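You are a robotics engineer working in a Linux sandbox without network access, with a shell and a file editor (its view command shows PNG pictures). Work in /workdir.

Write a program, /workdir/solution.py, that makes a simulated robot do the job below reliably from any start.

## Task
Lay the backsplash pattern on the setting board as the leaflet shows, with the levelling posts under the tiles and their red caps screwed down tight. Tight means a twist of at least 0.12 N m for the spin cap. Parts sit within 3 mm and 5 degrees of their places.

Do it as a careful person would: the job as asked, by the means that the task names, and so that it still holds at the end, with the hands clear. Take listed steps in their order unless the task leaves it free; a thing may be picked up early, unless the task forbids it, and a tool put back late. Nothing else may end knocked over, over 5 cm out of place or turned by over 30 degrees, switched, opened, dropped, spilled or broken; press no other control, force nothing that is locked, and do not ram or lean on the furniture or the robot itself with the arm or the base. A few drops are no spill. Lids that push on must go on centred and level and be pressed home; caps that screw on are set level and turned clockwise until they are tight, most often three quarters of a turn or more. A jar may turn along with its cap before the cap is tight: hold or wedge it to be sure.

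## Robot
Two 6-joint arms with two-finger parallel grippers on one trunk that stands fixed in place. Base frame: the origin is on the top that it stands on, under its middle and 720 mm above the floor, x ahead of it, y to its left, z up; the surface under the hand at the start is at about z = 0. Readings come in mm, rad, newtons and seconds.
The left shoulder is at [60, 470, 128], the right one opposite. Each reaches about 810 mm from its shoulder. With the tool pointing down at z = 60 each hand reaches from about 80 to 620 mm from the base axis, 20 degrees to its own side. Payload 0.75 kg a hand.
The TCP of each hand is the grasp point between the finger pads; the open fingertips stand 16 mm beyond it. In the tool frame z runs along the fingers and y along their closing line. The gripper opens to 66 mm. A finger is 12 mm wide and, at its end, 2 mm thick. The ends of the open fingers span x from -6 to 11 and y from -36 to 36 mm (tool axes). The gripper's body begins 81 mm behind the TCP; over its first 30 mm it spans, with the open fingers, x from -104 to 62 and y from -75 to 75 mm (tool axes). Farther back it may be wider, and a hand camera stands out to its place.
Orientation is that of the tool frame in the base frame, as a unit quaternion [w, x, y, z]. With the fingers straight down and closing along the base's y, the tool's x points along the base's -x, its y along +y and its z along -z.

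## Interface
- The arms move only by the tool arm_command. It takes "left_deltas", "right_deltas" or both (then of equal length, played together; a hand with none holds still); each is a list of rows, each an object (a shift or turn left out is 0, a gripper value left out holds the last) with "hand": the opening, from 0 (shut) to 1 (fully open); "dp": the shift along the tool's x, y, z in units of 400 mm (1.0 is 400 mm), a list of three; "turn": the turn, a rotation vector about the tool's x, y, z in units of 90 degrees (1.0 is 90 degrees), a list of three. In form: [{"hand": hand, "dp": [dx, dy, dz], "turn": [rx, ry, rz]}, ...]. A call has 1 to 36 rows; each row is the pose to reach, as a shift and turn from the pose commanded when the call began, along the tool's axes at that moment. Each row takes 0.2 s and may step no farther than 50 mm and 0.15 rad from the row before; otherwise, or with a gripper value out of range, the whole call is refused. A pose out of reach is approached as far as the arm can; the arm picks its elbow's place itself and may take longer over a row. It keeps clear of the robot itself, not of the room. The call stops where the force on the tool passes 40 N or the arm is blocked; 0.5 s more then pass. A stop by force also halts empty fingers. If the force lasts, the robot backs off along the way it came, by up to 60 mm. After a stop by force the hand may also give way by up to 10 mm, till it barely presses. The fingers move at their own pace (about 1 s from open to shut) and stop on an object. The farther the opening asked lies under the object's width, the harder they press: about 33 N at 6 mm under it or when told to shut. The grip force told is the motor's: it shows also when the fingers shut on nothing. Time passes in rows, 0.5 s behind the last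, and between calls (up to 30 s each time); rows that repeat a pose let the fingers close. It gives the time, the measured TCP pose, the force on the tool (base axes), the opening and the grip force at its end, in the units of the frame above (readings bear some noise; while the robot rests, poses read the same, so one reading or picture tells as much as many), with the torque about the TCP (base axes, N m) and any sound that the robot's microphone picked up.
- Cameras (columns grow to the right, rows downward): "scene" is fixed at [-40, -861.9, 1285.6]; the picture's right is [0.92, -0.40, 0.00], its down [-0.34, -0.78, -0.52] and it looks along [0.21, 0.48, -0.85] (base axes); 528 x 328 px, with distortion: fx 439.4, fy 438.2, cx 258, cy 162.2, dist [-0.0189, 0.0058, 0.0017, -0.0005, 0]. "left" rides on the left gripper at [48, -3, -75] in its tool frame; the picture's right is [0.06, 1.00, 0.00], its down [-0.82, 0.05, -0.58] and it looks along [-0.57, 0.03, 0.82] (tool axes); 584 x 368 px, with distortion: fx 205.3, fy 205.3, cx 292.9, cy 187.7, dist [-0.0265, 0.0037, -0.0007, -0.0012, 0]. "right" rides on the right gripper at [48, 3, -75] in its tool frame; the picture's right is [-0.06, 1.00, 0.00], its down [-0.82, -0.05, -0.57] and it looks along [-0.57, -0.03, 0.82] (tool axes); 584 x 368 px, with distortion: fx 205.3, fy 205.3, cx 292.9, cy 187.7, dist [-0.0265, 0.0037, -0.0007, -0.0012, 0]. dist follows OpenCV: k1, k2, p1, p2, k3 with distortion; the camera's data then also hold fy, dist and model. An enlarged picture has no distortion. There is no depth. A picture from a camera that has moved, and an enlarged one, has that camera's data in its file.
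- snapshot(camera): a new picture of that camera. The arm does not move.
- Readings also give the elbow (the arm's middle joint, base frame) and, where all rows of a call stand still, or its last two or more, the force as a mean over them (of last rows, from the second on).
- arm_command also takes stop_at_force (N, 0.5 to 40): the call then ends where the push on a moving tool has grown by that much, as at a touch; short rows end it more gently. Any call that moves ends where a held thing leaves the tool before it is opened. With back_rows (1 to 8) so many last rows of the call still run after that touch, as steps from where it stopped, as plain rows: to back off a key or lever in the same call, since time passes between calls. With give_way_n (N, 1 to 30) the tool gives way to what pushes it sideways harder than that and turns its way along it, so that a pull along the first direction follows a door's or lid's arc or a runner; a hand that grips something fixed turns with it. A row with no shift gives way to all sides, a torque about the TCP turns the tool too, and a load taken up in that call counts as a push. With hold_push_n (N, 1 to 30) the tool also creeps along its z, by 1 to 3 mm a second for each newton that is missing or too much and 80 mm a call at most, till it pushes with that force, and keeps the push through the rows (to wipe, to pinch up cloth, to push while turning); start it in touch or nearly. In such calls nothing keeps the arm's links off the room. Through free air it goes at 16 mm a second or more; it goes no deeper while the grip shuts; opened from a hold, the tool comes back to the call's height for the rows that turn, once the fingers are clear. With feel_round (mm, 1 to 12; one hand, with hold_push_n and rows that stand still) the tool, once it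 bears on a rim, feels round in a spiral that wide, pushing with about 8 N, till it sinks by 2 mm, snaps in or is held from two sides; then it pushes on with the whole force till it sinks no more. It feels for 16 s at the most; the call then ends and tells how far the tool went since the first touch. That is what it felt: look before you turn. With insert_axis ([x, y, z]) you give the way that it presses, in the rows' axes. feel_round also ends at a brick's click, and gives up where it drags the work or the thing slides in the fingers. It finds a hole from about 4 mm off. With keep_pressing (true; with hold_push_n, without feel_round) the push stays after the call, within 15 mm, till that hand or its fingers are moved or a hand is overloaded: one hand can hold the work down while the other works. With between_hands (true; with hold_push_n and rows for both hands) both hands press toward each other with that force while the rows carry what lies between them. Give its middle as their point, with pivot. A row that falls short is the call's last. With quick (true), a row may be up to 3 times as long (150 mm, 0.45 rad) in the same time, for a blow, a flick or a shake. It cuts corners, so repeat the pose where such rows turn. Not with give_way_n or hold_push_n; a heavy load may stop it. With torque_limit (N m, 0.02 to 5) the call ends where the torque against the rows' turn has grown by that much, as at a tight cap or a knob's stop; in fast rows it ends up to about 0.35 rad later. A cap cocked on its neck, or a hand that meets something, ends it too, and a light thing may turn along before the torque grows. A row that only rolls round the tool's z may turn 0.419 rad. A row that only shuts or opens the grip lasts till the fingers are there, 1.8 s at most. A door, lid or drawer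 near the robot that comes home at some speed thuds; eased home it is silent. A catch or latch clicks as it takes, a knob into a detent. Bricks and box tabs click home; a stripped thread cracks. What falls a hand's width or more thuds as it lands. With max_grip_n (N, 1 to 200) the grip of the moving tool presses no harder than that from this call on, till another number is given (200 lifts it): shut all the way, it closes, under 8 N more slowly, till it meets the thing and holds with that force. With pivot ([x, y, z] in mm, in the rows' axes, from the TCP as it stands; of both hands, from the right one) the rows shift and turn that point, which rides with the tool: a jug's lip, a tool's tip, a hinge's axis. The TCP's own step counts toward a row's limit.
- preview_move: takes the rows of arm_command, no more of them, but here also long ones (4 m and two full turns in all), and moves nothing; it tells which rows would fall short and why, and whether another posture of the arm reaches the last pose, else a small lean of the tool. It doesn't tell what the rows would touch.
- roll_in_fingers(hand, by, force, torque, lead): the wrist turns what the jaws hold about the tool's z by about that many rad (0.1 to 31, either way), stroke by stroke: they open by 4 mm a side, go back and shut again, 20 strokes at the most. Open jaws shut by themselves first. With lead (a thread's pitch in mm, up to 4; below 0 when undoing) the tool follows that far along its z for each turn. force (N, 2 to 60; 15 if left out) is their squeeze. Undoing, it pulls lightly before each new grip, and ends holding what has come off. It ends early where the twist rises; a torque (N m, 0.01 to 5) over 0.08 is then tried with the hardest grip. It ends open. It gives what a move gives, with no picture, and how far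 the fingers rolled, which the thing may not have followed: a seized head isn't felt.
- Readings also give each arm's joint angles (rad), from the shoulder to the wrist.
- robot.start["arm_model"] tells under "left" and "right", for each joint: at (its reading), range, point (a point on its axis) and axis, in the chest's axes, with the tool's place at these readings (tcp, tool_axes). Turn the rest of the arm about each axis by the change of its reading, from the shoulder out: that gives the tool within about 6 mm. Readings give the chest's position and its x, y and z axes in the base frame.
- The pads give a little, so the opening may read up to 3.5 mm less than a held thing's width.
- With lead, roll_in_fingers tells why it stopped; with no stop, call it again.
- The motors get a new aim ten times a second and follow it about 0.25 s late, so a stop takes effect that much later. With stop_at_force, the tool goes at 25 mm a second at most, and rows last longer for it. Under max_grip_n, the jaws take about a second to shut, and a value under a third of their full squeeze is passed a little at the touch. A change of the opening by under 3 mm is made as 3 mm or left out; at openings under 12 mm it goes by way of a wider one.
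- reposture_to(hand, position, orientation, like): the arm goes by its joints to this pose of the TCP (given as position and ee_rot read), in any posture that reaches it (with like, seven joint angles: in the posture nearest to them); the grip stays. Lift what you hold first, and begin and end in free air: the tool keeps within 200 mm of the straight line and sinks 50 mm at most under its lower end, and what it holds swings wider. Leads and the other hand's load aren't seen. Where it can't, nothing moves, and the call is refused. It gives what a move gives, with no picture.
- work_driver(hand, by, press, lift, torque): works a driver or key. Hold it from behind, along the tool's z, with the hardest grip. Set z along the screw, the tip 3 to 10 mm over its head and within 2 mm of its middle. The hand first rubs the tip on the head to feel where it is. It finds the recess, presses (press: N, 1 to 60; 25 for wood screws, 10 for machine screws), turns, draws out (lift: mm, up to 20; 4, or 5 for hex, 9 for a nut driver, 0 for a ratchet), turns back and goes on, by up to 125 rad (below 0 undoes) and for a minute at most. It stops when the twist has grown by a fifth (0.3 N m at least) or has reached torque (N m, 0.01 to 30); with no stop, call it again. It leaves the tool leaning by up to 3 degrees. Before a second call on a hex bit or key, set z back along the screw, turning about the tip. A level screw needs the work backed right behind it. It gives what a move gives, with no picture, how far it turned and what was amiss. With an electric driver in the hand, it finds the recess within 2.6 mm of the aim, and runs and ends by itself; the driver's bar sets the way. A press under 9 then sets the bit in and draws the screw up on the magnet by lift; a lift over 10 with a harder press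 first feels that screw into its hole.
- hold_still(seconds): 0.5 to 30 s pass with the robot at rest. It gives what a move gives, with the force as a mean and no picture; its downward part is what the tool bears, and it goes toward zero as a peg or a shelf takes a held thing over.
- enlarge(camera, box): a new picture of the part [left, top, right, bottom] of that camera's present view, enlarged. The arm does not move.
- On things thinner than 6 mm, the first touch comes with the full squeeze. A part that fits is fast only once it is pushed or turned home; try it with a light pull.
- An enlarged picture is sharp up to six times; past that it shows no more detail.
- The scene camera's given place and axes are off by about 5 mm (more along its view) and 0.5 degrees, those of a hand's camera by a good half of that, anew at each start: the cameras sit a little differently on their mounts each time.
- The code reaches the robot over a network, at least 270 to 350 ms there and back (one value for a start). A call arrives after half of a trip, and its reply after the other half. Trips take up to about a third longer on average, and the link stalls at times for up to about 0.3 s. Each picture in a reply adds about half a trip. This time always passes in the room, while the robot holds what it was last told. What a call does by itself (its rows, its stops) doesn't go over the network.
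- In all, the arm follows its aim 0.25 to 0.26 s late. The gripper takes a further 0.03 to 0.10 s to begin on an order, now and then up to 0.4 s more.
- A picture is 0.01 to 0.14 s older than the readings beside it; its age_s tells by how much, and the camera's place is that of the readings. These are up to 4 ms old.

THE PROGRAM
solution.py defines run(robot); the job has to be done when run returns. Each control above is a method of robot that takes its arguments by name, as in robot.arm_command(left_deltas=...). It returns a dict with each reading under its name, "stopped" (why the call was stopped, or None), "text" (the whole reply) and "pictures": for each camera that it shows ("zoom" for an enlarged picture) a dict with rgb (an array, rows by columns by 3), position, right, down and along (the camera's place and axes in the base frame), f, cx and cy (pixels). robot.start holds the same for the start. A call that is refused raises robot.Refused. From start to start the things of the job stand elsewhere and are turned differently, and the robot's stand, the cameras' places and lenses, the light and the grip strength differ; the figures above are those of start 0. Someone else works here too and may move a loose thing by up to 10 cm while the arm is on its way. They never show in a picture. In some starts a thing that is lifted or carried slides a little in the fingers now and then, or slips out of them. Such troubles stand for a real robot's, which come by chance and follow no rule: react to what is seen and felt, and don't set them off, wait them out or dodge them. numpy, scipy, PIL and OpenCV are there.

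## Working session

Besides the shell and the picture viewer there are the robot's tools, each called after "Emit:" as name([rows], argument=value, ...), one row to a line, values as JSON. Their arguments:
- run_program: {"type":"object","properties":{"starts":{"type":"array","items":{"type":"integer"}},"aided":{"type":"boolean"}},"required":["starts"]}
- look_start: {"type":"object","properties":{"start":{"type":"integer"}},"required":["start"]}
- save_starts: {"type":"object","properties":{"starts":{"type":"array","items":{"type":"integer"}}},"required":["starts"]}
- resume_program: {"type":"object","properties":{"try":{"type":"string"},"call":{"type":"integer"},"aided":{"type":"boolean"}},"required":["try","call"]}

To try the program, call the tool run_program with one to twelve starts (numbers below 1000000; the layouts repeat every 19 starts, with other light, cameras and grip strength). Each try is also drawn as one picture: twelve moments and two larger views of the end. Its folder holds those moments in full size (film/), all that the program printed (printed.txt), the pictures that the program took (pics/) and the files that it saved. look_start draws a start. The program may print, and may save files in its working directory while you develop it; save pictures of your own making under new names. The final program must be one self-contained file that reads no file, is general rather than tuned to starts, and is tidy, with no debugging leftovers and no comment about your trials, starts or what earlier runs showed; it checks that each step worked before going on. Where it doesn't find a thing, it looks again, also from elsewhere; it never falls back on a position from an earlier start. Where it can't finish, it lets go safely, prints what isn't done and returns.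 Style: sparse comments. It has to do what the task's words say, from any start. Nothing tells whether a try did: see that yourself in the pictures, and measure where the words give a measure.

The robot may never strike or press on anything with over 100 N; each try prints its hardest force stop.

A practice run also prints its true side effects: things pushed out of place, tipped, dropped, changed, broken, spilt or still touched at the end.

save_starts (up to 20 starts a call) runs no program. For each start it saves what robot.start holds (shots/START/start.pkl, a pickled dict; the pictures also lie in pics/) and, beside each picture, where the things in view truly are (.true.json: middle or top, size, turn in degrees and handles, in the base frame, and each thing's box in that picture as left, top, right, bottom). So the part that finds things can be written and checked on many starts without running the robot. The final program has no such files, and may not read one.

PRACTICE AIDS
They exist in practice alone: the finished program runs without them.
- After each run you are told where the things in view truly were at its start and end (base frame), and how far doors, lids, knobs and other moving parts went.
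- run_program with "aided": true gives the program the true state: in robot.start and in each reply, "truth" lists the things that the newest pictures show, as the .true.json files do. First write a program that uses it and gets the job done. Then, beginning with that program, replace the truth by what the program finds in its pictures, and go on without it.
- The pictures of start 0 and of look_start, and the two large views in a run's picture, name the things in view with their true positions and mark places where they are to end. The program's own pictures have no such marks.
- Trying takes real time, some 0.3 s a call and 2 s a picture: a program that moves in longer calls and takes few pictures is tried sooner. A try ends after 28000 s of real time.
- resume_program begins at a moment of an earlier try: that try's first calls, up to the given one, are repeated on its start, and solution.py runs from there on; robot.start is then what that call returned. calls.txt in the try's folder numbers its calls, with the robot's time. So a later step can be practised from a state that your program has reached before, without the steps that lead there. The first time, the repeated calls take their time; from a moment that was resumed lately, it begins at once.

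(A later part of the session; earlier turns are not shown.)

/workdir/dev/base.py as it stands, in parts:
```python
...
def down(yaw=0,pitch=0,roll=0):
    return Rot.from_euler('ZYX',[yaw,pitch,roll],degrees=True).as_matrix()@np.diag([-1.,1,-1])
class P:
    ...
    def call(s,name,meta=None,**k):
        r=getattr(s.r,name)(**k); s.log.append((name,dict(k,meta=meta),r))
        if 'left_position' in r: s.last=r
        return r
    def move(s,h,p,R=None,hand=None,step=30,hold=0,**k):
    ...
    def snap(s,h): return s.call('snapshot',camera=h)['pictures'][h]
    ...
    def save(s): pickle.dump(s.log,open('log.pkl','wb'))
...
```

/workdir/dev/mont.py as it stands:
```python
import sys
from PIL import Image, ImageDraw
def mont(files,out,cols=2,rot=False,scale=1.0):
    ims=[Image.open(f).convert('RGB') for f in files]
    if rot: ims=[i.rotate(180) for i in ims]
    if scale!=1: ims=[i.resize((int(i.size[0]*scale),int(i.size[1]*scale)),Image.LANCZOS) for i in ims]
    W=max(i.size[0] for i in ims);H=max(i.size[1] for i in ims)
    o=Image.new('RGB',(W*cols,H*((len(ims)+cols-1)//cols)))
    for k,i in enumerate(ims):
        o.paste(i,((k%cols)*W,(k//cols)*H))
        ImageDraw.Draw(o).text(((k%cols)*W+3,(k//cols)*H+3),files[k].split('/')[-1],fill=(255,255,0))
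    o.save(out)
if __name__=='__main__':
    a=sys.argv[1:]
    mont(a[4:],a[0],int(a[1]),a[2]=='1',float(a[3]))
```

```bash
cd /workdir; ls runs/003_start0 runs/003_start0/pics | grep -v json | tr '\n' ' '; python3 - <<'EOF'
import pickle
L=pickle.load(open('runs/003_start0/log.pkl','rb'))
print(L[2][1]); print(L[2][2]['text'])
EOF
P=runs/003_start0/pics; python3 dev/mont.py /tmp/m.png 3 1 1.0 $P/*zoom.png $(ls $P/*right.png | tail -3)
```

```text
runs/003_start0: calls.txt film film.png log.pkl pics printed.txt solution.py  runs/003_start0/pics: 000_left.png 000_right.png 000_scene.png 003_right.png 005_zoom.png 007_right.png 008_zoom.png 011_right.png 012_zoom.png 016_right.png 017_zoom.png 019_right.png 020_zoom.png 023_right.png 024_zoom.png 028_right.png 029_zoom.png 031_right.png 032_zoom.png 035_right.png 036_zoom.png 038_right.png 041_right.png {'right_deltas': [{'dp': [np.float64(-0.047255987378992496), np.float64(0.037205922754040076), np.float64(0.04432245479967409)], 'turn': [np.float64(-0.0010913278100533187), np.float64(-0.0007275518733688792), np.float64(0.0003637759366844396)]}, {'dp': [np.float64(-0.09451197475798499), np.float64(0.07441184550808015), np.float64(0.08864490959934818)], 'turn': [np.float64(-0.0021826556201066374), np.float64(-0.0014551037467377583), np.float64(0.0007275518733688792)]}, {'dp': [np.float64(-0.1417679621369775), np.float64(0.1116177682621202), np.float64(0.13296736439902226)], 'turn': [np.float64(-0.0032739834301599557), np.float64(-0.0021826556201066374), np.float64(0.0010913278100533187)]}, {'dp': [np.float64(-0.18902394951596999), np.float64(0.1488236910161603), np.float64(0.17728981919869635)], 'turn': [np.float64(-0.004365311240213275), np.float64(-0.0029102074934755167), np.float64(0.0014551037467377583)]}, {'dp': [np.float64(-0.23627993689496254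), np.float64(0.18602961377020033), np.float64(0.2216122739983705)], 'turn': [np.float64(-0.005456639050266593), np.float64(-0.003637759366844395), np.float64(0.0018188796834221975)]}, {'dp': [np.float64(-0.283535924273955), np.float64(0.2232355365242404), np.float64(0.26593472879804453)], 'turn': [np.float64(-0.006547966860319911), np.float64(-0.004365311240213275), np.float64(0.0021826556201066374)]}, {'dp': [np.float64(-0.3307919116529475), np.float64(0.2604414592782805), np.float64(0.31025718359771864)], 'turn': [np.float64(-0.00763929467037323), np.float64(-0.005092863113582154), np.float64(0.002546431556791077)]}, {'dp': [np.float64(-0.3307919116529475), np.float64(0.2604414592782805), np.float64(0.31025718359771864)], 'turn': [np.float64(-0.00763929467037323), np.float64(-0.005092863113582154), np.float64(0.002546431556791077)]}, {'dp': [np.float64(-0.3307919116529475), np.float64(0.2604414592782805), np.float64(0.31025718359771864)], 'turn': [np.float64(-0.00763929467037323), np.float64(-0.005092863113582154), np.float64(0.002546431556791077)]}], 'meta': ('right', array([460., -23.,  90.]), array([[-1.,  0.,  0.],
       [ 0.,  1.,  0.],
       [ 0.,  0., -1.]]))}
time_s: 4.9
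left_position: [299.4, 399.9, 249.2]
left_ee_rot: [-0.003, -0.001, 1.0, -0.002]
left_contact_force: [7.5, -1.8, 4.3]
left_wrist_torque: [0.14, 0.16, 0.0]
left_opening: 66.0
left_gripper_force: 0.0
left_joint angles: [0.281, -0.356, 0.0, 1.864, 0.007, 1.639, 0.283]
left_elbow: [12.9, 483.0, 430.0]
right_position: [440.8, -35.5, 108.6]
right_ee_rot: [0.0, -0.002, 1.0, -0.001]
right_contact_force: [-7.1, -7.4, 0.9]
right_wrist_torque: [0.29, -0.23, 0.01]
right_opening: 66.0
right_gripper_force: 0.0
right_joint angles: [0.852, 1.04, 0.0, 0.26, -0.002, 1.843, 0.846]
right_elbow: [250.0, -252.9, 227.9]
right hand out of reach, approached as far as the arm can: row 7 (row 7: the arm is stretched; short by 28.0 mm and 0.0 rad)
right joints allow a turn about the tool's z of: [2.094, -3.84]
chest position: [-0.2, -0.0, 128.0]
chest axes: [[1.0, 0.0, 0.0], [0.0, 1.0, 0.0], [0.0, 0.0, 1.0]]
```

View /tmp/m.png

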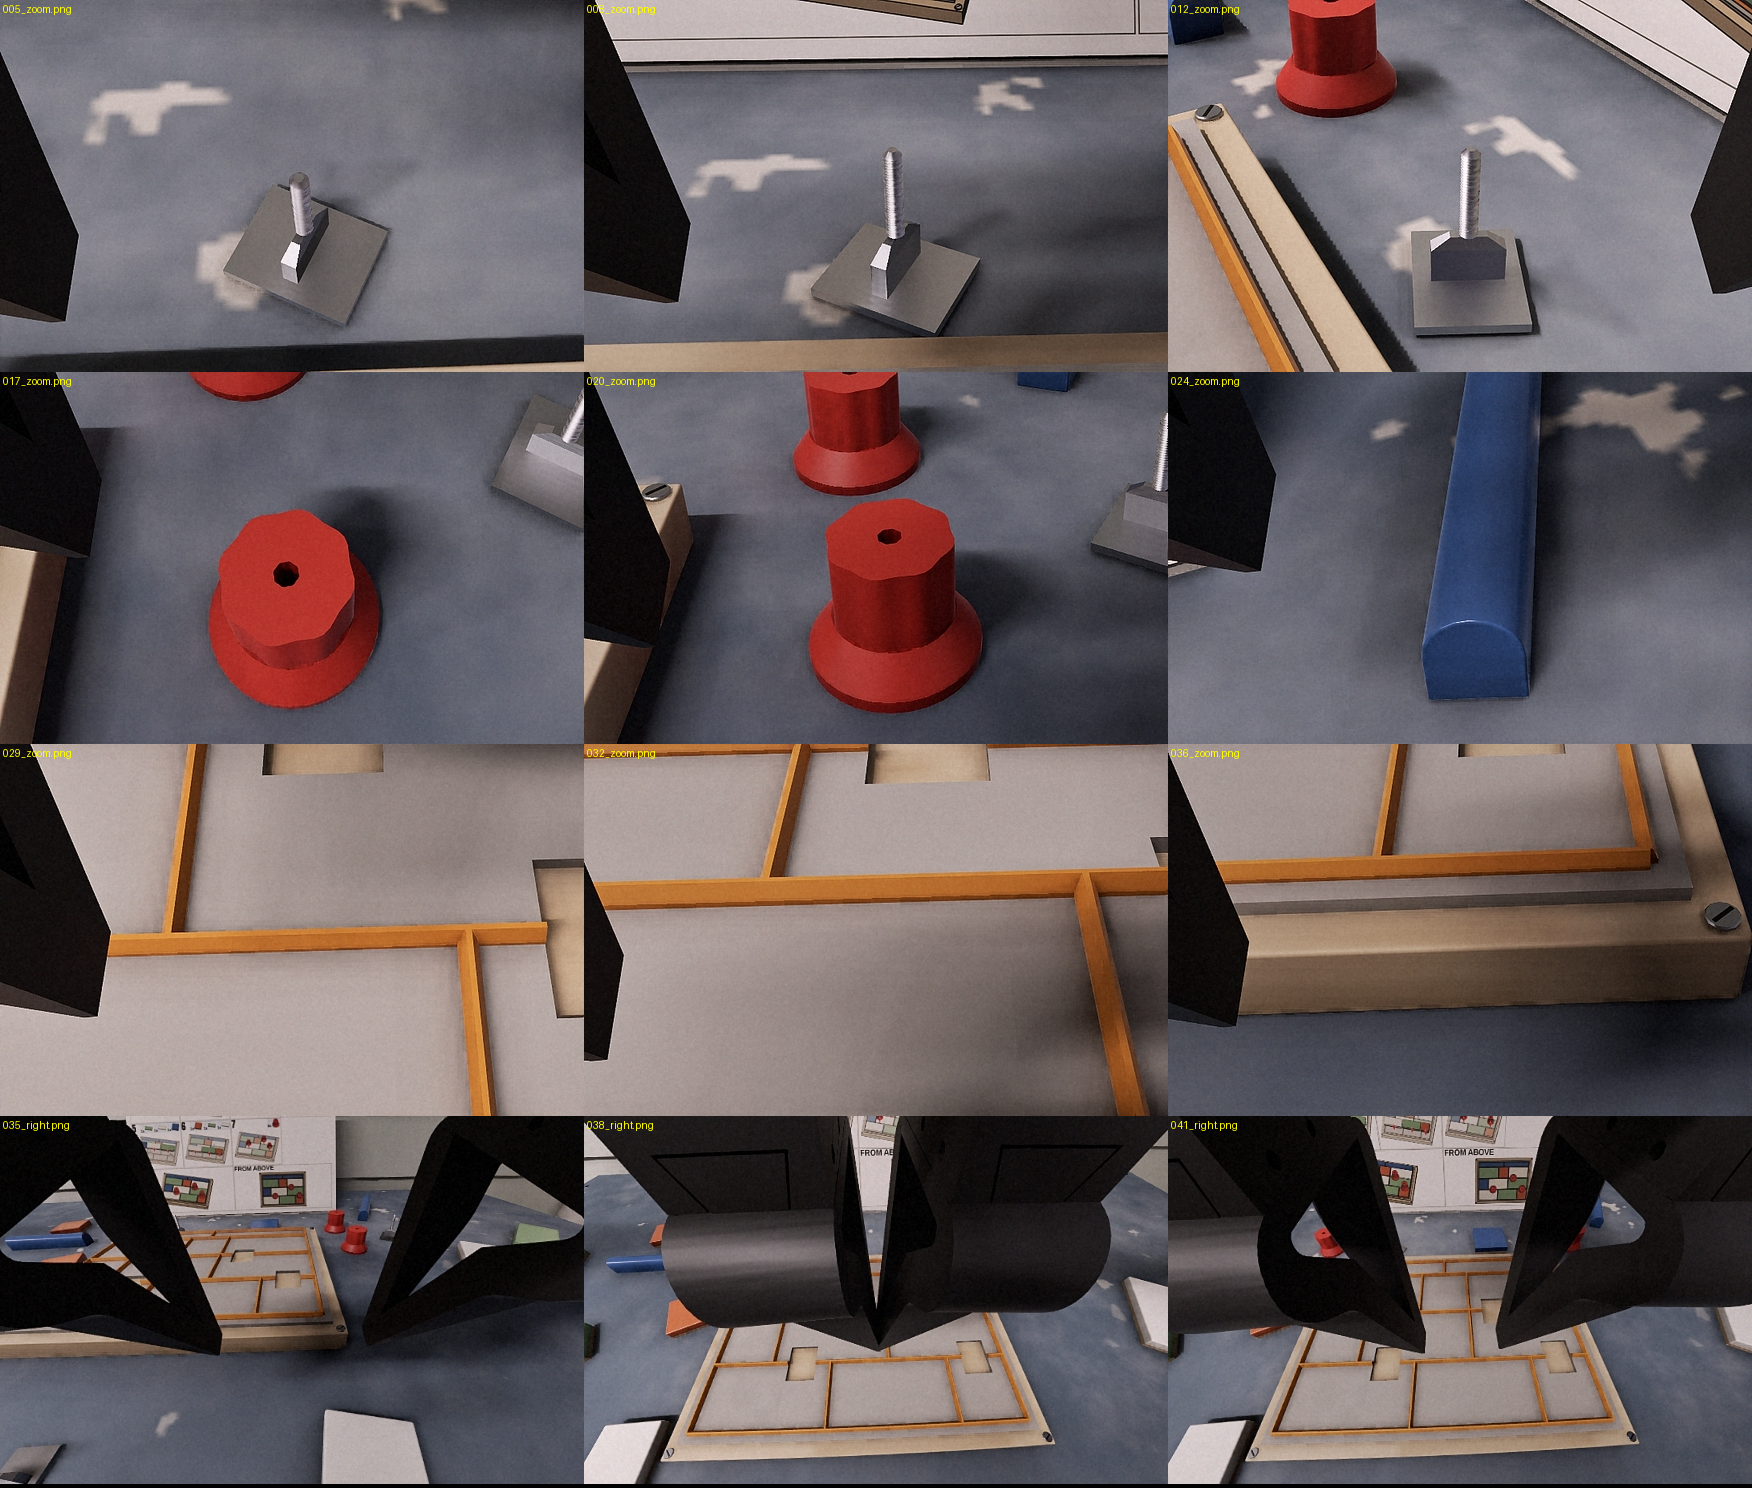

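```bash
cd /workdir; cat > dev/kin0.py <<'EOF'
import pickle, numpy as np
from scipy.spatial.transform import Rotation as Rot
np.set_printoptions(precision=3,suppress=True,linewidth=200)
def q2R(q): return Rot.from_quat([q[1],q[2],q[3],q[0]]).as_matrix()
def fk(m,q):
    R=np.eye(3);t=np.zeros(3)
    pts=[];axs=[]
    for j in range(7):
        a=np.array(m['axis'][j]);p=np.array(m['point'][j])
        pts.append(R@p+t);axs.append(R@a)
        if not a.any(): continue
        r=Rot.from_rotvec(a/np.linalg.norm(a)*(q[j]-m['at'][j])).as_matrix()
        t=t+R@(p-r@p);R=R@r
    return R@np.array(m['tcp'])+t,R@np.array(m['tool_axes']).T,np.array(pts),np.array(axs)
if __name__=='__main__':
  for s in (0,4):
    d=pickle.load(open(f'shots/{s}/start.pkl','rb'))
    for h in ('left','right'):
        p,R,pts,axs=fk(d['arm_model'][h],np.zeros(7))
        print(h,p,R.tolist().__repr__()[:0]);print(R);print(np.c_[pts,axs])
  L=pickle.load(open('runs/003_start0/log.pkl','rb'))
  m=L[0][2]['arm_model']['right']
  for n,k,r in L:
    if 'right_position' in r:
        p,R,_,_=fk(m,r['right_joint angles']);p=p+[0,0,128]
        Rr=q2R(r['right_ee_rot']);pr=np.array(r['right_position'])
        print('fk-read',p-pr,np.degrees(Rot.from_matrix(R@Rr.T).as_rotvec()),end=' ')
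    if n=='snapshot':
        c=r['pictures']['right'];print('cam',Rr.T@(c['position']-pr),Rr.T@c['along'],list(r.keys()))
EOF
python3 dev/kin0.py
```

```text
left [119.399 469.969 799.831] 
[[ 1.     0.001 -0.001]
 [-0.001  1.     0.   ]
 [ 0.001  0.     1.   ]]
[[ 60.    470.    -48.      0.      0.     -1.   ]
 [ 60.    470.      0.      0.      1.      0.   ]
 [ 60.    470.      0.      0.      0.      0.   ]
 [119.578 469.996 300.036   0.      1.     -0.   ]
 [119.529 469.994 500.062   0.      0.     -1.   ]
 [119.489 469.984 600.006   0.      1.      0.   ]
 [119.506 470.015 704.82    0.     -0.     -1.   ]]
right [ 119.564 -470.025  799.815] 
[[ 1.    -0.001 -0.001]
 [ 0.001  1.    -0.   ]
 [ 0.001 -0.     1.   ]]
[[  60.    -470.     -48.       0.       0.       1.   ]
 [  60.    -470.       0.       0.       1.       0.   ]
 [  60.    -470.       0.       0.       0.       0.   ]
 [ 119.522 -470.008  300.055    0.       1.       0.   ]
 [ 119.603 -469.95   500.083   -0.       0.       1.   ]
 [ 119.594 -469.99   600.092    0.       1.       0.   ]
 [ 119.607 -470.06   704.804    0.      -0.       1.   ]]
left [119.318 469.979 799.761] 
[[ 1.     0.001 -0.001]
 [-0.001  1.    -0.   ]
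 [ 0.001 -0.     1.   ]]
[[ 60.    470.    -48.      0.      0.     -1.   ]
 [ 60.    470.      0.     -0.      1.      0.   ]
 [ 60.    470.      0.      0.      0.      0.   ]
 [119.504 470.04  300.051  -0.      1.     -0.   ]
 [119.53  469.967 500.043   0.      0.     -1.   ]
 [119.493 470.    600.038  -0.      1.      0.   ]
 [119.439 469.999 704.751   0.     -0.     -1.   ]]
right [ 119.529 -469.953  799.782] 
[[ 1.    -0.001 -0.001]
 [ 0.001  1.     0.   ]
 [ 0.001 -0.     1.   ]]
[[  60.    -470.     -48.       0.       0.       1.   ]
 [  60.    -470.       0.       0.       1.       0.   ]
 [  60.    -470.       0.       0.       0.       0.   ]
 [ 119.57  -469.953  300.019    0.       1.      -0.   ]
 [ 119.59  -469.971  500.005    0.       0.       1.   ]
 [ 119.55  -469.98   599.995   -0.       1.      -0.   ]
 [ 119.581 -469.963  704.742    0.       0.       1.   ]]
fk-read [ 0.195 -0.387  0.32 ] [-0.01   0.041 -0.053] fk-read [ 0.309 -0.432  0.321] [ 0.034 -0.049 -0.06 ] fk-read [0.021 0.022 0.429] [-0.021 -0.075  0.031] cam [ 48.989   2.847 -74.706] [-0.573 -0.036  0.818] ['stopped', 'text', 'taken', 'pictures']
fk-read [-0.39   0.177 -0.422] [-0.072  0.051  0.045] cam [ 48.307   2.93  -75.612] [-0.573 -0.034  0.819] ['stopped', 'text', 'taken', 'pictures']
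fk-read [-0.272 -0.1   -0.565] [0.005 0.023 0.07 ] cam [ 48.412   3.307 -75.1  ] [-0.575 -0.033  0.818] ['stopped', 'text', 'taken', 'pictures']
fk-read [-0.01   0.538 -0.221] [-0.037  0.007  0.019] fk-read [0.144 0.143 0.21 ] [-0.012 -0.046 -0.075] cam [ 49.009   3.204 -74.905] [-0.574 -0.035  0.818] ['stopped', 'text', 'taken', 'pictures']
fk-read [ 0.096 -0.118  0.249] [0.002 0.042 0.036] cam [ 48.505   2.719 -75.484] [-0.574 -0.033  0.819] ['stopped', 'text', 'taken', 'pictures']
fk-read [-0.036  0.113  0.158] [-0.037  0.036  0.073] cam [ 48.786   3.086 -75.307] [-0.573 -0.035  0.819] ['stopped', 'text', 'taken', 'pictures']
fk-read [ 0.29  -0.031 -0.009] [ 0.032 -0.039 -0.052] fk-read [ 0.193 -0.475  0.343] [ 0.046  0.001 -0.11 ] cam [ 48.994   2.847 -75.306] [-0.573 -0.035  0.819] ['stopped', 'text', 'taken', 'pictures']
fk-read [-0.009  0.385 -0.057] [-0.032 -0.072  0.01 ] cam [ 48.806   3.147 -75.064] [-0.575 -0.034  0.818] ['stopped', 'text', 'taken', 'pictures']
fk-read [0.055 0.179 0.186] [ 0.076  0.046 -0.121] cam [ 49.007   2.953 -75.107] [-0.573 -0.034  0.819] ['stopped', 'text', 'taken', 'pictures']
fk-read [-0.511  0.299  0.398] [0.026 0.05  0.062] cam [ 48.762   3.005 -75.198] [-0.573 -0.034  0.819] ['stopped', 'text', 'taken', 'pictures']
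fk-read [ 0.35  -0.196 -0.245] [-0.023 -0.035 -0.053] cam [ 48.912   2.804 -75.2  ] [-0.574 -0.034  0.818] ['stopped', 'text', 'taken', 'pictures']
```

```bash
cd /workdir; cat > dev/vis0.py <<'EOF'
import numpy as np, cv2
from scipy.spatial.transform import Rotation as Rot
from scipy import ndimage
def rotz(a):
    c,s=np.cos(a),np.sin(a); return np.array([[c,-s,0],[s,c,0],[0,0,1.]])
def pose(R=None,p=(0,0,0)):
    T=np.eye(4)
    if R is not None: T[:3,:3]=R
    T[:3,3]=p; return T
def inv(T): return pose(T[:3,:3].T,-T[:3,:3].T@T[:3,3])
def app(T,X): return np.asarray(X,float)@T[:3,:3].T+T[:3,3]
def twist(v): return pose(Rot.from_rotvec(v[3:]).as_matrix(),v[:3])
def untwist(T): return np.r_[T[:3,3],Rot.from_matrix(T[:3,:3]).as_rotvec()]
class View:
    def __init__(s,pic):
        s.rgb=pic['rgb']; s.fx=pic['f']; s.fy=pic.get('fy',pic['f']); s.cx=pic['cx']; s.cy=pic['cy']
        s.dist=np.array(pic.get('dist',np.zeros(5)),float)
        u,_,vt=np.linalg.svd(np.c_[pic['right'],pic['down'],pic['along']])
        s.T=pose(u@vt,pic['position']); s.h,s.w=s.rgb.shape[:2]
        s.log=np.log(s.rgb.astype(np.float32)+20)
    def px(s,X):
        z=np.maximum(X[...,2],1e-3); x=X[...,0]/z; y=X[...,1]/z
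        k1,k2,p1,p2,k3=s.dist; r=np.minimum(x*x+y*y,4.0); g=1+r*(k1+r*(k2+r*k3))
        return np.stack([s.cx+s.fx*(x*g+2*p1*x*y+p2*(r+2*x*x)),s.cy+s.fy*(y*g+p1*(r+2*y*y)+2*p2*x*y)],-1)
def sample(img,uv):
    sh=uv.shape[:-1]; m=uv.reshape(-1,sh[-1],2).astype(np.float32)
    return cv2.remap(img,m[...,0],m[...,1],cv2.INTER_LINEAR,borderMode=cv2.BORDER_REPLICATE).reshape(sh+img.shape[2:])
ROWS=[-91,-38,15,68,91]
CROSS=[[-132.5,-79.5,26.5,132.5],[-132.5,-26.5,79.5,132.5],[-132.5,-26.5,26.5,132.5],[-132.5,0,132.5]]
SOCK=[(-38,53),(-38,-106),(15,-53)]
RIBW,RIBH=2.0,3.5
def rib_points(step=5.):
    P=[];D=[]
    for i,x in enumerate(ROWS):
        ys=np.arange(-128,128.1,step); cr=np.array((CROSS[i] if i<4 else [])+(CROSS[i-1] if i else []))
        for y in ys:
            if np.abs(cr-y).min()<5 or any(x==a and abs(y-b)<18 for a,b in SOCK): continue
            P.append((x,y,0));D.append((0,1,0))
    for i,c in enumerate(CROSS):
        for y in c:
            for x in np.arange(ROWS[i]+7,ROWS[i+1]-6,step): P.append((x,y,0));D.append((1,0,0))
    return np.array(P,float),np.array(D,float)
RP,RD=rib_points()
def find_board(v,z=18):
    o=v.log[...,0]-v.log[...,2]
    s=2.5; xs=np.arange(0,700,s); ys=np.arange(-500,500,s)
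    X=np.stack(list(np.meshgrid(xs,ys,indexing='ij'))+[np.full((len(xs),len(ys)),z)],-1)
    C=app(inv(v.T),X); uv=v.px(C)
    ok=(uv[...,0]>0)&(uv[...,0]<v.w-1)&(uv[...,1]>0)&(uv[...,1]<v.h-1)&(C[...,2]>10)
    m=sample(cv2.GaussianBlur(o,(0,0),0.7),uv)
    m=np.clip(cv2.morphologyEx(m,cv2.MORPH_TOPHAT,np.ones((5,5),np.uint8))-0.08,0,0.25)*ok
    m=cv2.GaussianBlur(m.astype(np.float32),(0,0),1.3)
    best=[]
    for a in np.radians(np.arange(-30,31,2.)):
      for sc in (0.94,1,1.06):
        t=np.zeros((141,141),np.float32); q=np.round(RP@rotz(a).T*sc/s).astype(int)+70
        np.add.at(t,(q[:,0],q[:,1]),1)
        t=cv2.GaussianBlur(t,(0,0),1)-cv2.GaussianBlur(t,(0,0),5)
        r=cv2.filter2D(m,-1,t,borderType=cv2.BORDER_CONSTANT); i,j=np.unravel_index(r.argmax(),r.shape)
        best.append((r[i,j],xs[i],ys[j],a))
    b=max(best); return pose(rotz(b[3]),(b[1],b[2],z)),b[0]
def rib_meas(v,T,rng,W=RIBW,H=RIBH):
    """T: board in camera"""
    o=v.log[...,0]-v.log[...,2]
    N=np.cross(RD,[0,0,1.]); C=app(T,RP+[0,0,H/2]); uv=v.px(C)
    t=v.px(app(T,RP+[0,0,H/2]+RD))-uv; t/=np.linalg.norm(t,axis=1)[:,None]+1e-9; n=np.c_[-t[:,1],t[:,0]]
    e=np.stack([((v.px(app(T,RP+d))-uv)*n).sum(1) for d in (N*W,-N*W,np.array([0,0,H]))],1)
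    lo,hi=e.min(1),e.max(1); half=np.maximum((hi-lo)/2,0.8); mid=(hi+lo)/2
    ok=(C[:,2]>20)&(uv[:,0]>3)&(uv[:,0]<v.w-4)&(uv[:,1]>3)&(uv[:,1]<v.h-4)
    idx=np.nonzero(ok)[0]
    if len(idx)<5: return idx,None,None,None
    uv,n,t,half,mid=uv[idx],n[idx],t[idx],half[idx],mid[idx]
    unit=np.maximum(half,1.5)/4; K=int(rng*2)+12; k=np.arange(-K,K+1)
    pts=uv[:,None]+n[:,None]*(mid[:,None]+k[None]*unit[:,None])[...,None]
    prof=sum(sample(o,pts+t[:,None]*d*unit[:,None,None]) for d in (-3,-1.5,0,1.5,3))/5
    inside=(pts[...,0]>0)&(pts[...,0]<v.w-1)&(pts[...,1]>0)&(pts[...,1]<v.h-1)
    c=ndimage.uniform_filter1d(ndimage.uniform_filter1d(prof,7,axis=1),3,axis=1); sd=ndimage.uniform_filter1d(prof,3,axis=1)
    side=np.maximum(np.roll(sd,9,1),np.roll(sd,-9,1)); avg=(np.roll(sd,9,1)+np.roll(sd,-9,1))/2
    r=(c-side)*np.roll(inside,10,1)*np.roll(inside,-10,1); r[:,:11]=0; r[:,-11:]=0
    j=(r*(1-0.3*(k/K)**2)).argmax(1); a=np.arange(len(j)); st=r[a,j]
    w=np.clip(prof[a[:,None],np.clip(j[:,None]+np.arange(-8,9),0,2*K)]-(side[a,j]+0.3*st)[:,None],0,0.4*np.abs(st)[:,None]+1e-6)+1e-9
    off=k[j]+(w*np.arange(-8,9)).sum(1)/w.sum(1)
    good=st>max(0.08,0.3*np.percentile(st,80))
    target=((uv*n).sum(1)+off*unit)
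    return idx[good],n[good],target[good],(unit*2)[good]
def fit_board(views,T,H=RIBH,W=RIBW,ranges=(14,10,6,4,3,2)):
    for rng in ranges:
        M=[(v,)+rib_meas(v,T,rng,W,H) for v in views]; M=[m for m in M if m[2] is not None and len(m[1])]
        if not M: return T,0,9
        def res(T): return np.concatenate([((v.px(app(T,RP[i]+[0,0,H/2]))*n).sum(1)-t)/u for v,i,n,t,u in M])
        for it in range(5):
            r=res(T); J=np.stack([(res(T@twist(d))-r)/d.sum() for d in np.diag([.01]*3+[1e-4]*3)],1)
            sc=max(0.15,rng/6); w=1/(1+(r/sc)**2)
            T=T@twist(-np.linalg.solve(J.T@(J*w[:,None])+np.diag([1e-4]*3+[1]*3),J.T@(w*r)))
    r=res(T); inl=np.abs(r)<0.6
    return T,int(inl.sum()),float(np.sqrt(np.mean(r[inl]**2))) if inl.any() else 9
EOF
cat > /tmp/t.py <<'EOF'
import sys,pickle,time; sys.path.insert(0,'dev')
from vis0 import *
np.set_printoptions(precision=1,suppress=True,linewidth=200)
for s in range(19):
    d=pickle.load(open(f'shots/{s}/start.pkl','rb'))
    for h in ('left','right'):
        v=View(d['pictures'][h]); t0=time.time(); B,sc=find_board(v)
        T,n,e=fit_board([v],inv(v.T)@B); W=v.T@T
        print(s,h,B[:2,3],'%.1f'%sc,n,'%.2f'%e,W[:3,3],np.degrees(untwist(W)[3:]),'%.1fs'%(time.time()-t0))
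EOF
python3 /tmp/t.py
```

```text
0 left [ 322.5 -120. ] 15.8 231 0.09 [ 322.4 -107.5   34.9] [-1.9  1.5 -1.1] 0.5s
0 right [ 330.  -102.5] 15.3 235 0.11 [ 327.7 -102.4   24.2] [ 0.1  1.2 -1.2] 0.5s
1 left [352.5  12.5] 15.6 272 0.15 [352.3  10.2  18.2] [ 3.5 -2.9  0.5] 0.5s
1 right [340.   22.5] 16.6 240 0.14 [335.9  11.3  34.1] [ 2.8  0.4 -1.7] 0.5s
2 left [335. -90.] 10.8 162 0.19 [335.7 -92.1  14.5] [ 1.7 -0.5 -1.5] 0.5s
2 right [ 340.  -112.5] 13.9 233 0.17 [ 337.5 -108.8   30. ] [-2.1 -0.4 -1.1] 0.5s
3 left [352.5 -30. ] 12.4 245 0.19 [354.1 -34.8  12.9] [ 2.2 -1.5  0.5] 0.5s
3 right [337.5 -52.5] 13.7 225 0.15 [335.9 -53.1  24.3] [ 0.8  1.  -2. ] 0.5s
4 left [ 347.5 -112.5] 14.3 243 0.12 [ 346.6 -108.6   23.2] [ 0.2 -3.9 -1.4] 0.5s
4 right [ 375. -400.] 0.3 1 0.00 [ 299.2 -506.9   20.4] [ 34.4 -11.6 -58.3] 0.5s
5 left [ 320.  -132.5] 10.9 206 0.16 [ 316.5 -113.3   43.5] [-3.6  2.3 -1.1] 0.5s
5 right [340. -85.] 13.2 276 0.14 [338.2 -88.2  25. ] [ 2.8 -0.  -2.5] 0.5s
6 left [345.  -32.5] 13.7 209 0.15 [343.  -20.2  32.8] [-3.5 -1.3  0.4] 0.5s
6 right [332.5  -7.5] 15.5 223 0.13 [333.5  -6.8  18.2] [-0.6  2.4 -1.1] 0.5s
7 left [287.5 -35. ] 15.1 238 0.12 [288.8 -37.9  13.7] [ 2.1  0.2 -1.2] 0.5s
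7 right [295. -35.] 15.2 233 0.10 [293.6 -38.5  21.8] [ 1.9 -1.  -1.4] 0.5s
8 left [342.5  15. ] 13.3 261 0.18 [341.4  11.8  16.4] [ 2.8 -1.8 -1.8] 0.5s
8 right [322.5  10. ] 15.4 261 0.11 [324.6   4.7  27.1] [2.6 2.8 1.2] 0.5s
9 left [350. 125.] 14.6 292 0.14 [351.3 119.8  10.2] [ 2.7 -1.4  0.7] 0.5s
9 right [342.5 100. ] 15.6 252 0.12 [339.6  98.6  23.5] [-0.8 -0.2  0.1] 0.5s
10 left [337.5 117.5] 15.5 235 0.14 [338.  115.3  18.8] [ 3.   0.9 -1.4] 0.5s
10 right [345.  102.5] 14.6 200 0.13 [343.7  99.9  22. ] [-0.4 -0.9 -2. ] 0.5s
11 left [322.5  45. ] 8.1 153 0.12 [321.5  31.3  -0.5] [ 5.3  1.1 -4. ] 0.5s
11 right [335.    2.5] 14.7 234 0.10 [334.5  -0.6  26.7] [-0.2 -0.9  1.7] 0.5s
12 left [352.5  92.5] 11.9 171 0.10 [352.   93.8  18.4] [-0.3  0.2  2.7] 0.5s
12 right [350.  107.5] 16.5 236 0.11 [350.6 107.2  18.1] [ 0.1 -2.3 -0.4] 0.5s
13 left [317.5 -12.5] 14.5 233 0.12 [316.8  -7.6  33.7] [-3.4  3.5 -3.9] 0.5s
13 right [337.5  -2.5] 17.0 244 0.11 [337.7  -4.6  21.4] [-0.2  1.4 -0.2] 0.5s
14 left [337.5  25. ] 16.5 290 0.15 [340.1  17.6   6.3] [ 3.3 -0.9 -3.6] 0.5s
14 right [350. -10.] 17.7 262 0.10 [349.5  -9.9  18. ] [-2.3 -1.7 -0.1] 0.5s
15 left [332.5  10. ] 17.2 238 0.13 [333.6  10.   17.5] [ 1.5  1.9 -1. ] 0.5s
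15 right [355.  -5.] 18.9 274 0.13 [353.7  -5.8  20.8] [-1.7 -2.7 -0.2] 0.5s
16 left [337.5  -7.5] 14.2 224 0.12 [337.8  -5.6  26. ] [-0.8 -0.9  0.6] 0.5s
16 right [350.  -37.5] 13.7 251 0.10 [354.9 -29.9   3.4] [-5.4 -1.5 -0.6] 0.5s
17 left [342.5 -87.5] 13.5 209 0.14 [341.4 -91.   15.5] [ 2.2 -1.1  1.2] 0.5s
17 right [332.5 -92.5] 14.0 291 0.17 [331.  -96.1  28.9] [1.4 1.4 0.1] 0.5s
18 left [342.5 -20. ] 13.3 213 0.15 [342.2 -11.5  29. ] [-3.1  1.5  2.3] 0.5s
18 right [350.  10.] 15.6 253 0.14 [347.7   6.7  23.7] [ 0.9 -1.9 -1.8] 0.5s
```

```bash
cd /workdir; cat > dev/ik0.py <<'EOF'
def roty(a):
    c,s=np.cos(a),np.sin(a); return np.array([[c,0,s],[0,1,0],[-s,0,c]])
SIDE={'left':-1,'right':1}
L1=np.hypot(59.55,300); A1=np.arctan2(59.55,300); L2=300.; L3=199.8
def fk(h,q):
    s=SIDE[h]; R1=rotz(s*q[0])
    W=np.array([60,-470*s,128.])+R1@(roty(q[1])@[59.55,0,300]+roty(q[1]+q[2])@[0,0,L2])
    R=R1@roty(q[1]+q[2])@rotz(s*q[3])@roty(q[4])@rotz(s*q[5])
    return pose(R,W+R[:,2]*L3)
def ik(h,T):
    s=SIDE[h]; W=T[:3,3]-T[:3,2]*L3-[60,-470*s,128]; r=np.hypot(W[0],W[1]); d=np.linalg.norm(W)
    c=(d*d-L1*L1-L2*L2)/(2*L1*L2)
    if c>0.995: return None
    e=np.arccos(c); q0=np.arctan2(W[1],W[0]); q1=np.arctan2(r,W[2])-np.arctan2(L2*np.sin(e),L1+L2*np.cos(e))-A1; q2=e+A1
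    M=(rotz(q0)@roty(q1+q2)).T@T[:3,:3]
    q=np.array([s*q0,q1,q2,s*np.arctan2(M[1,2],M[0,2]),np.arccos(np.clip(M[2,2],-1,1)),s*np.arctan2(M[2,1],-M[2,0])])
    if abs(q[5])>2.95 or q[4]>2.15 or q[1]>1.19 or abs(q[3])>2: return None
    return q
EOF
cat > dev/p3.py <<'EOF'
def run(robot):
    p=P(robot); rng=np.random.default_rng(1)
    best=None
    for h in ('left','right'):
        v=View(robot.start['pictures'][h]); B,sc=find_board(v)
        if best is None or sc>best[0]: best=(sc,B)
    B=best[1]; c=B[:3,3]
    for h,o,sg in (('right','left',-1),('left','right',1)):
        p.move(o,[250,-sg*430,220],down())
        p.move(h,[c[0],c[1]+sg*80,200],down())
        n=0; yaw=0
        while n<26:
            yaw2=np.clip(yaw+rng.uniform(-70,70),-160,160)
            R=down(yaw2,rng.uniform(-25,25),rng.uniform(-20,20)*(rng.random()<0.5))
            X=np.array([c[0]+rng.uniform(-100,100),c[1]+rng.uniform(-150,150),rng.uniform(75,190)])
            q=ik(h,pose(R,X))
            if q is None or q[2]<0.45: continue
            cam=X+R@[48,0,-75]; d=R@np.array([-0.25,0,0.97]); g=cam+d*(18-cam[2])/d[2]
            if abs(g[0]-c[0])>55 or abs(g[1]-c[1])>95: continue
            p0,R0=p.cmd[h]; rv=Rot.from_matrix(R0.T@R).as_rotvec()
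            qs=[ik(h,pose(R0@Rot.from_rotvec(rv*t).as_matrix(),p0+(X-p0)*t)) for t in np.linspace(0,1,12)]
            if any(a is None for a in qs) or np.abs(np.diff(qs,axis=0)).max()>1: continue
            yaw=yaw2; n+=1
            p.move(h,X,R,hold=1); p.snap(h)
        p.move(h,[c[0]-30,c[1]+sg*80,120],down(yaw/2))
        X=np.array([c[0],c[1]+sg*40,90]); p.move(h,X,down())
        if h=='right':
          for ax in range(3):
            for st in [2]*4+[-2]*8+[2]*6:
                X=X+np.eye(3)[ax]*st; p.move(h,X)
                if ax!=1: p.snap(h)
          for i in range(4): p.call('hold_still',seconds=2); p.snap(h)
        p.move(h,[c[0],c[1]+sg*80,200],down())
    p.save()
EOF
cat dev/base.py dev/vis0.py dev/ik0.py dev/p3.py > solution.py
```

```text
(no output)
```

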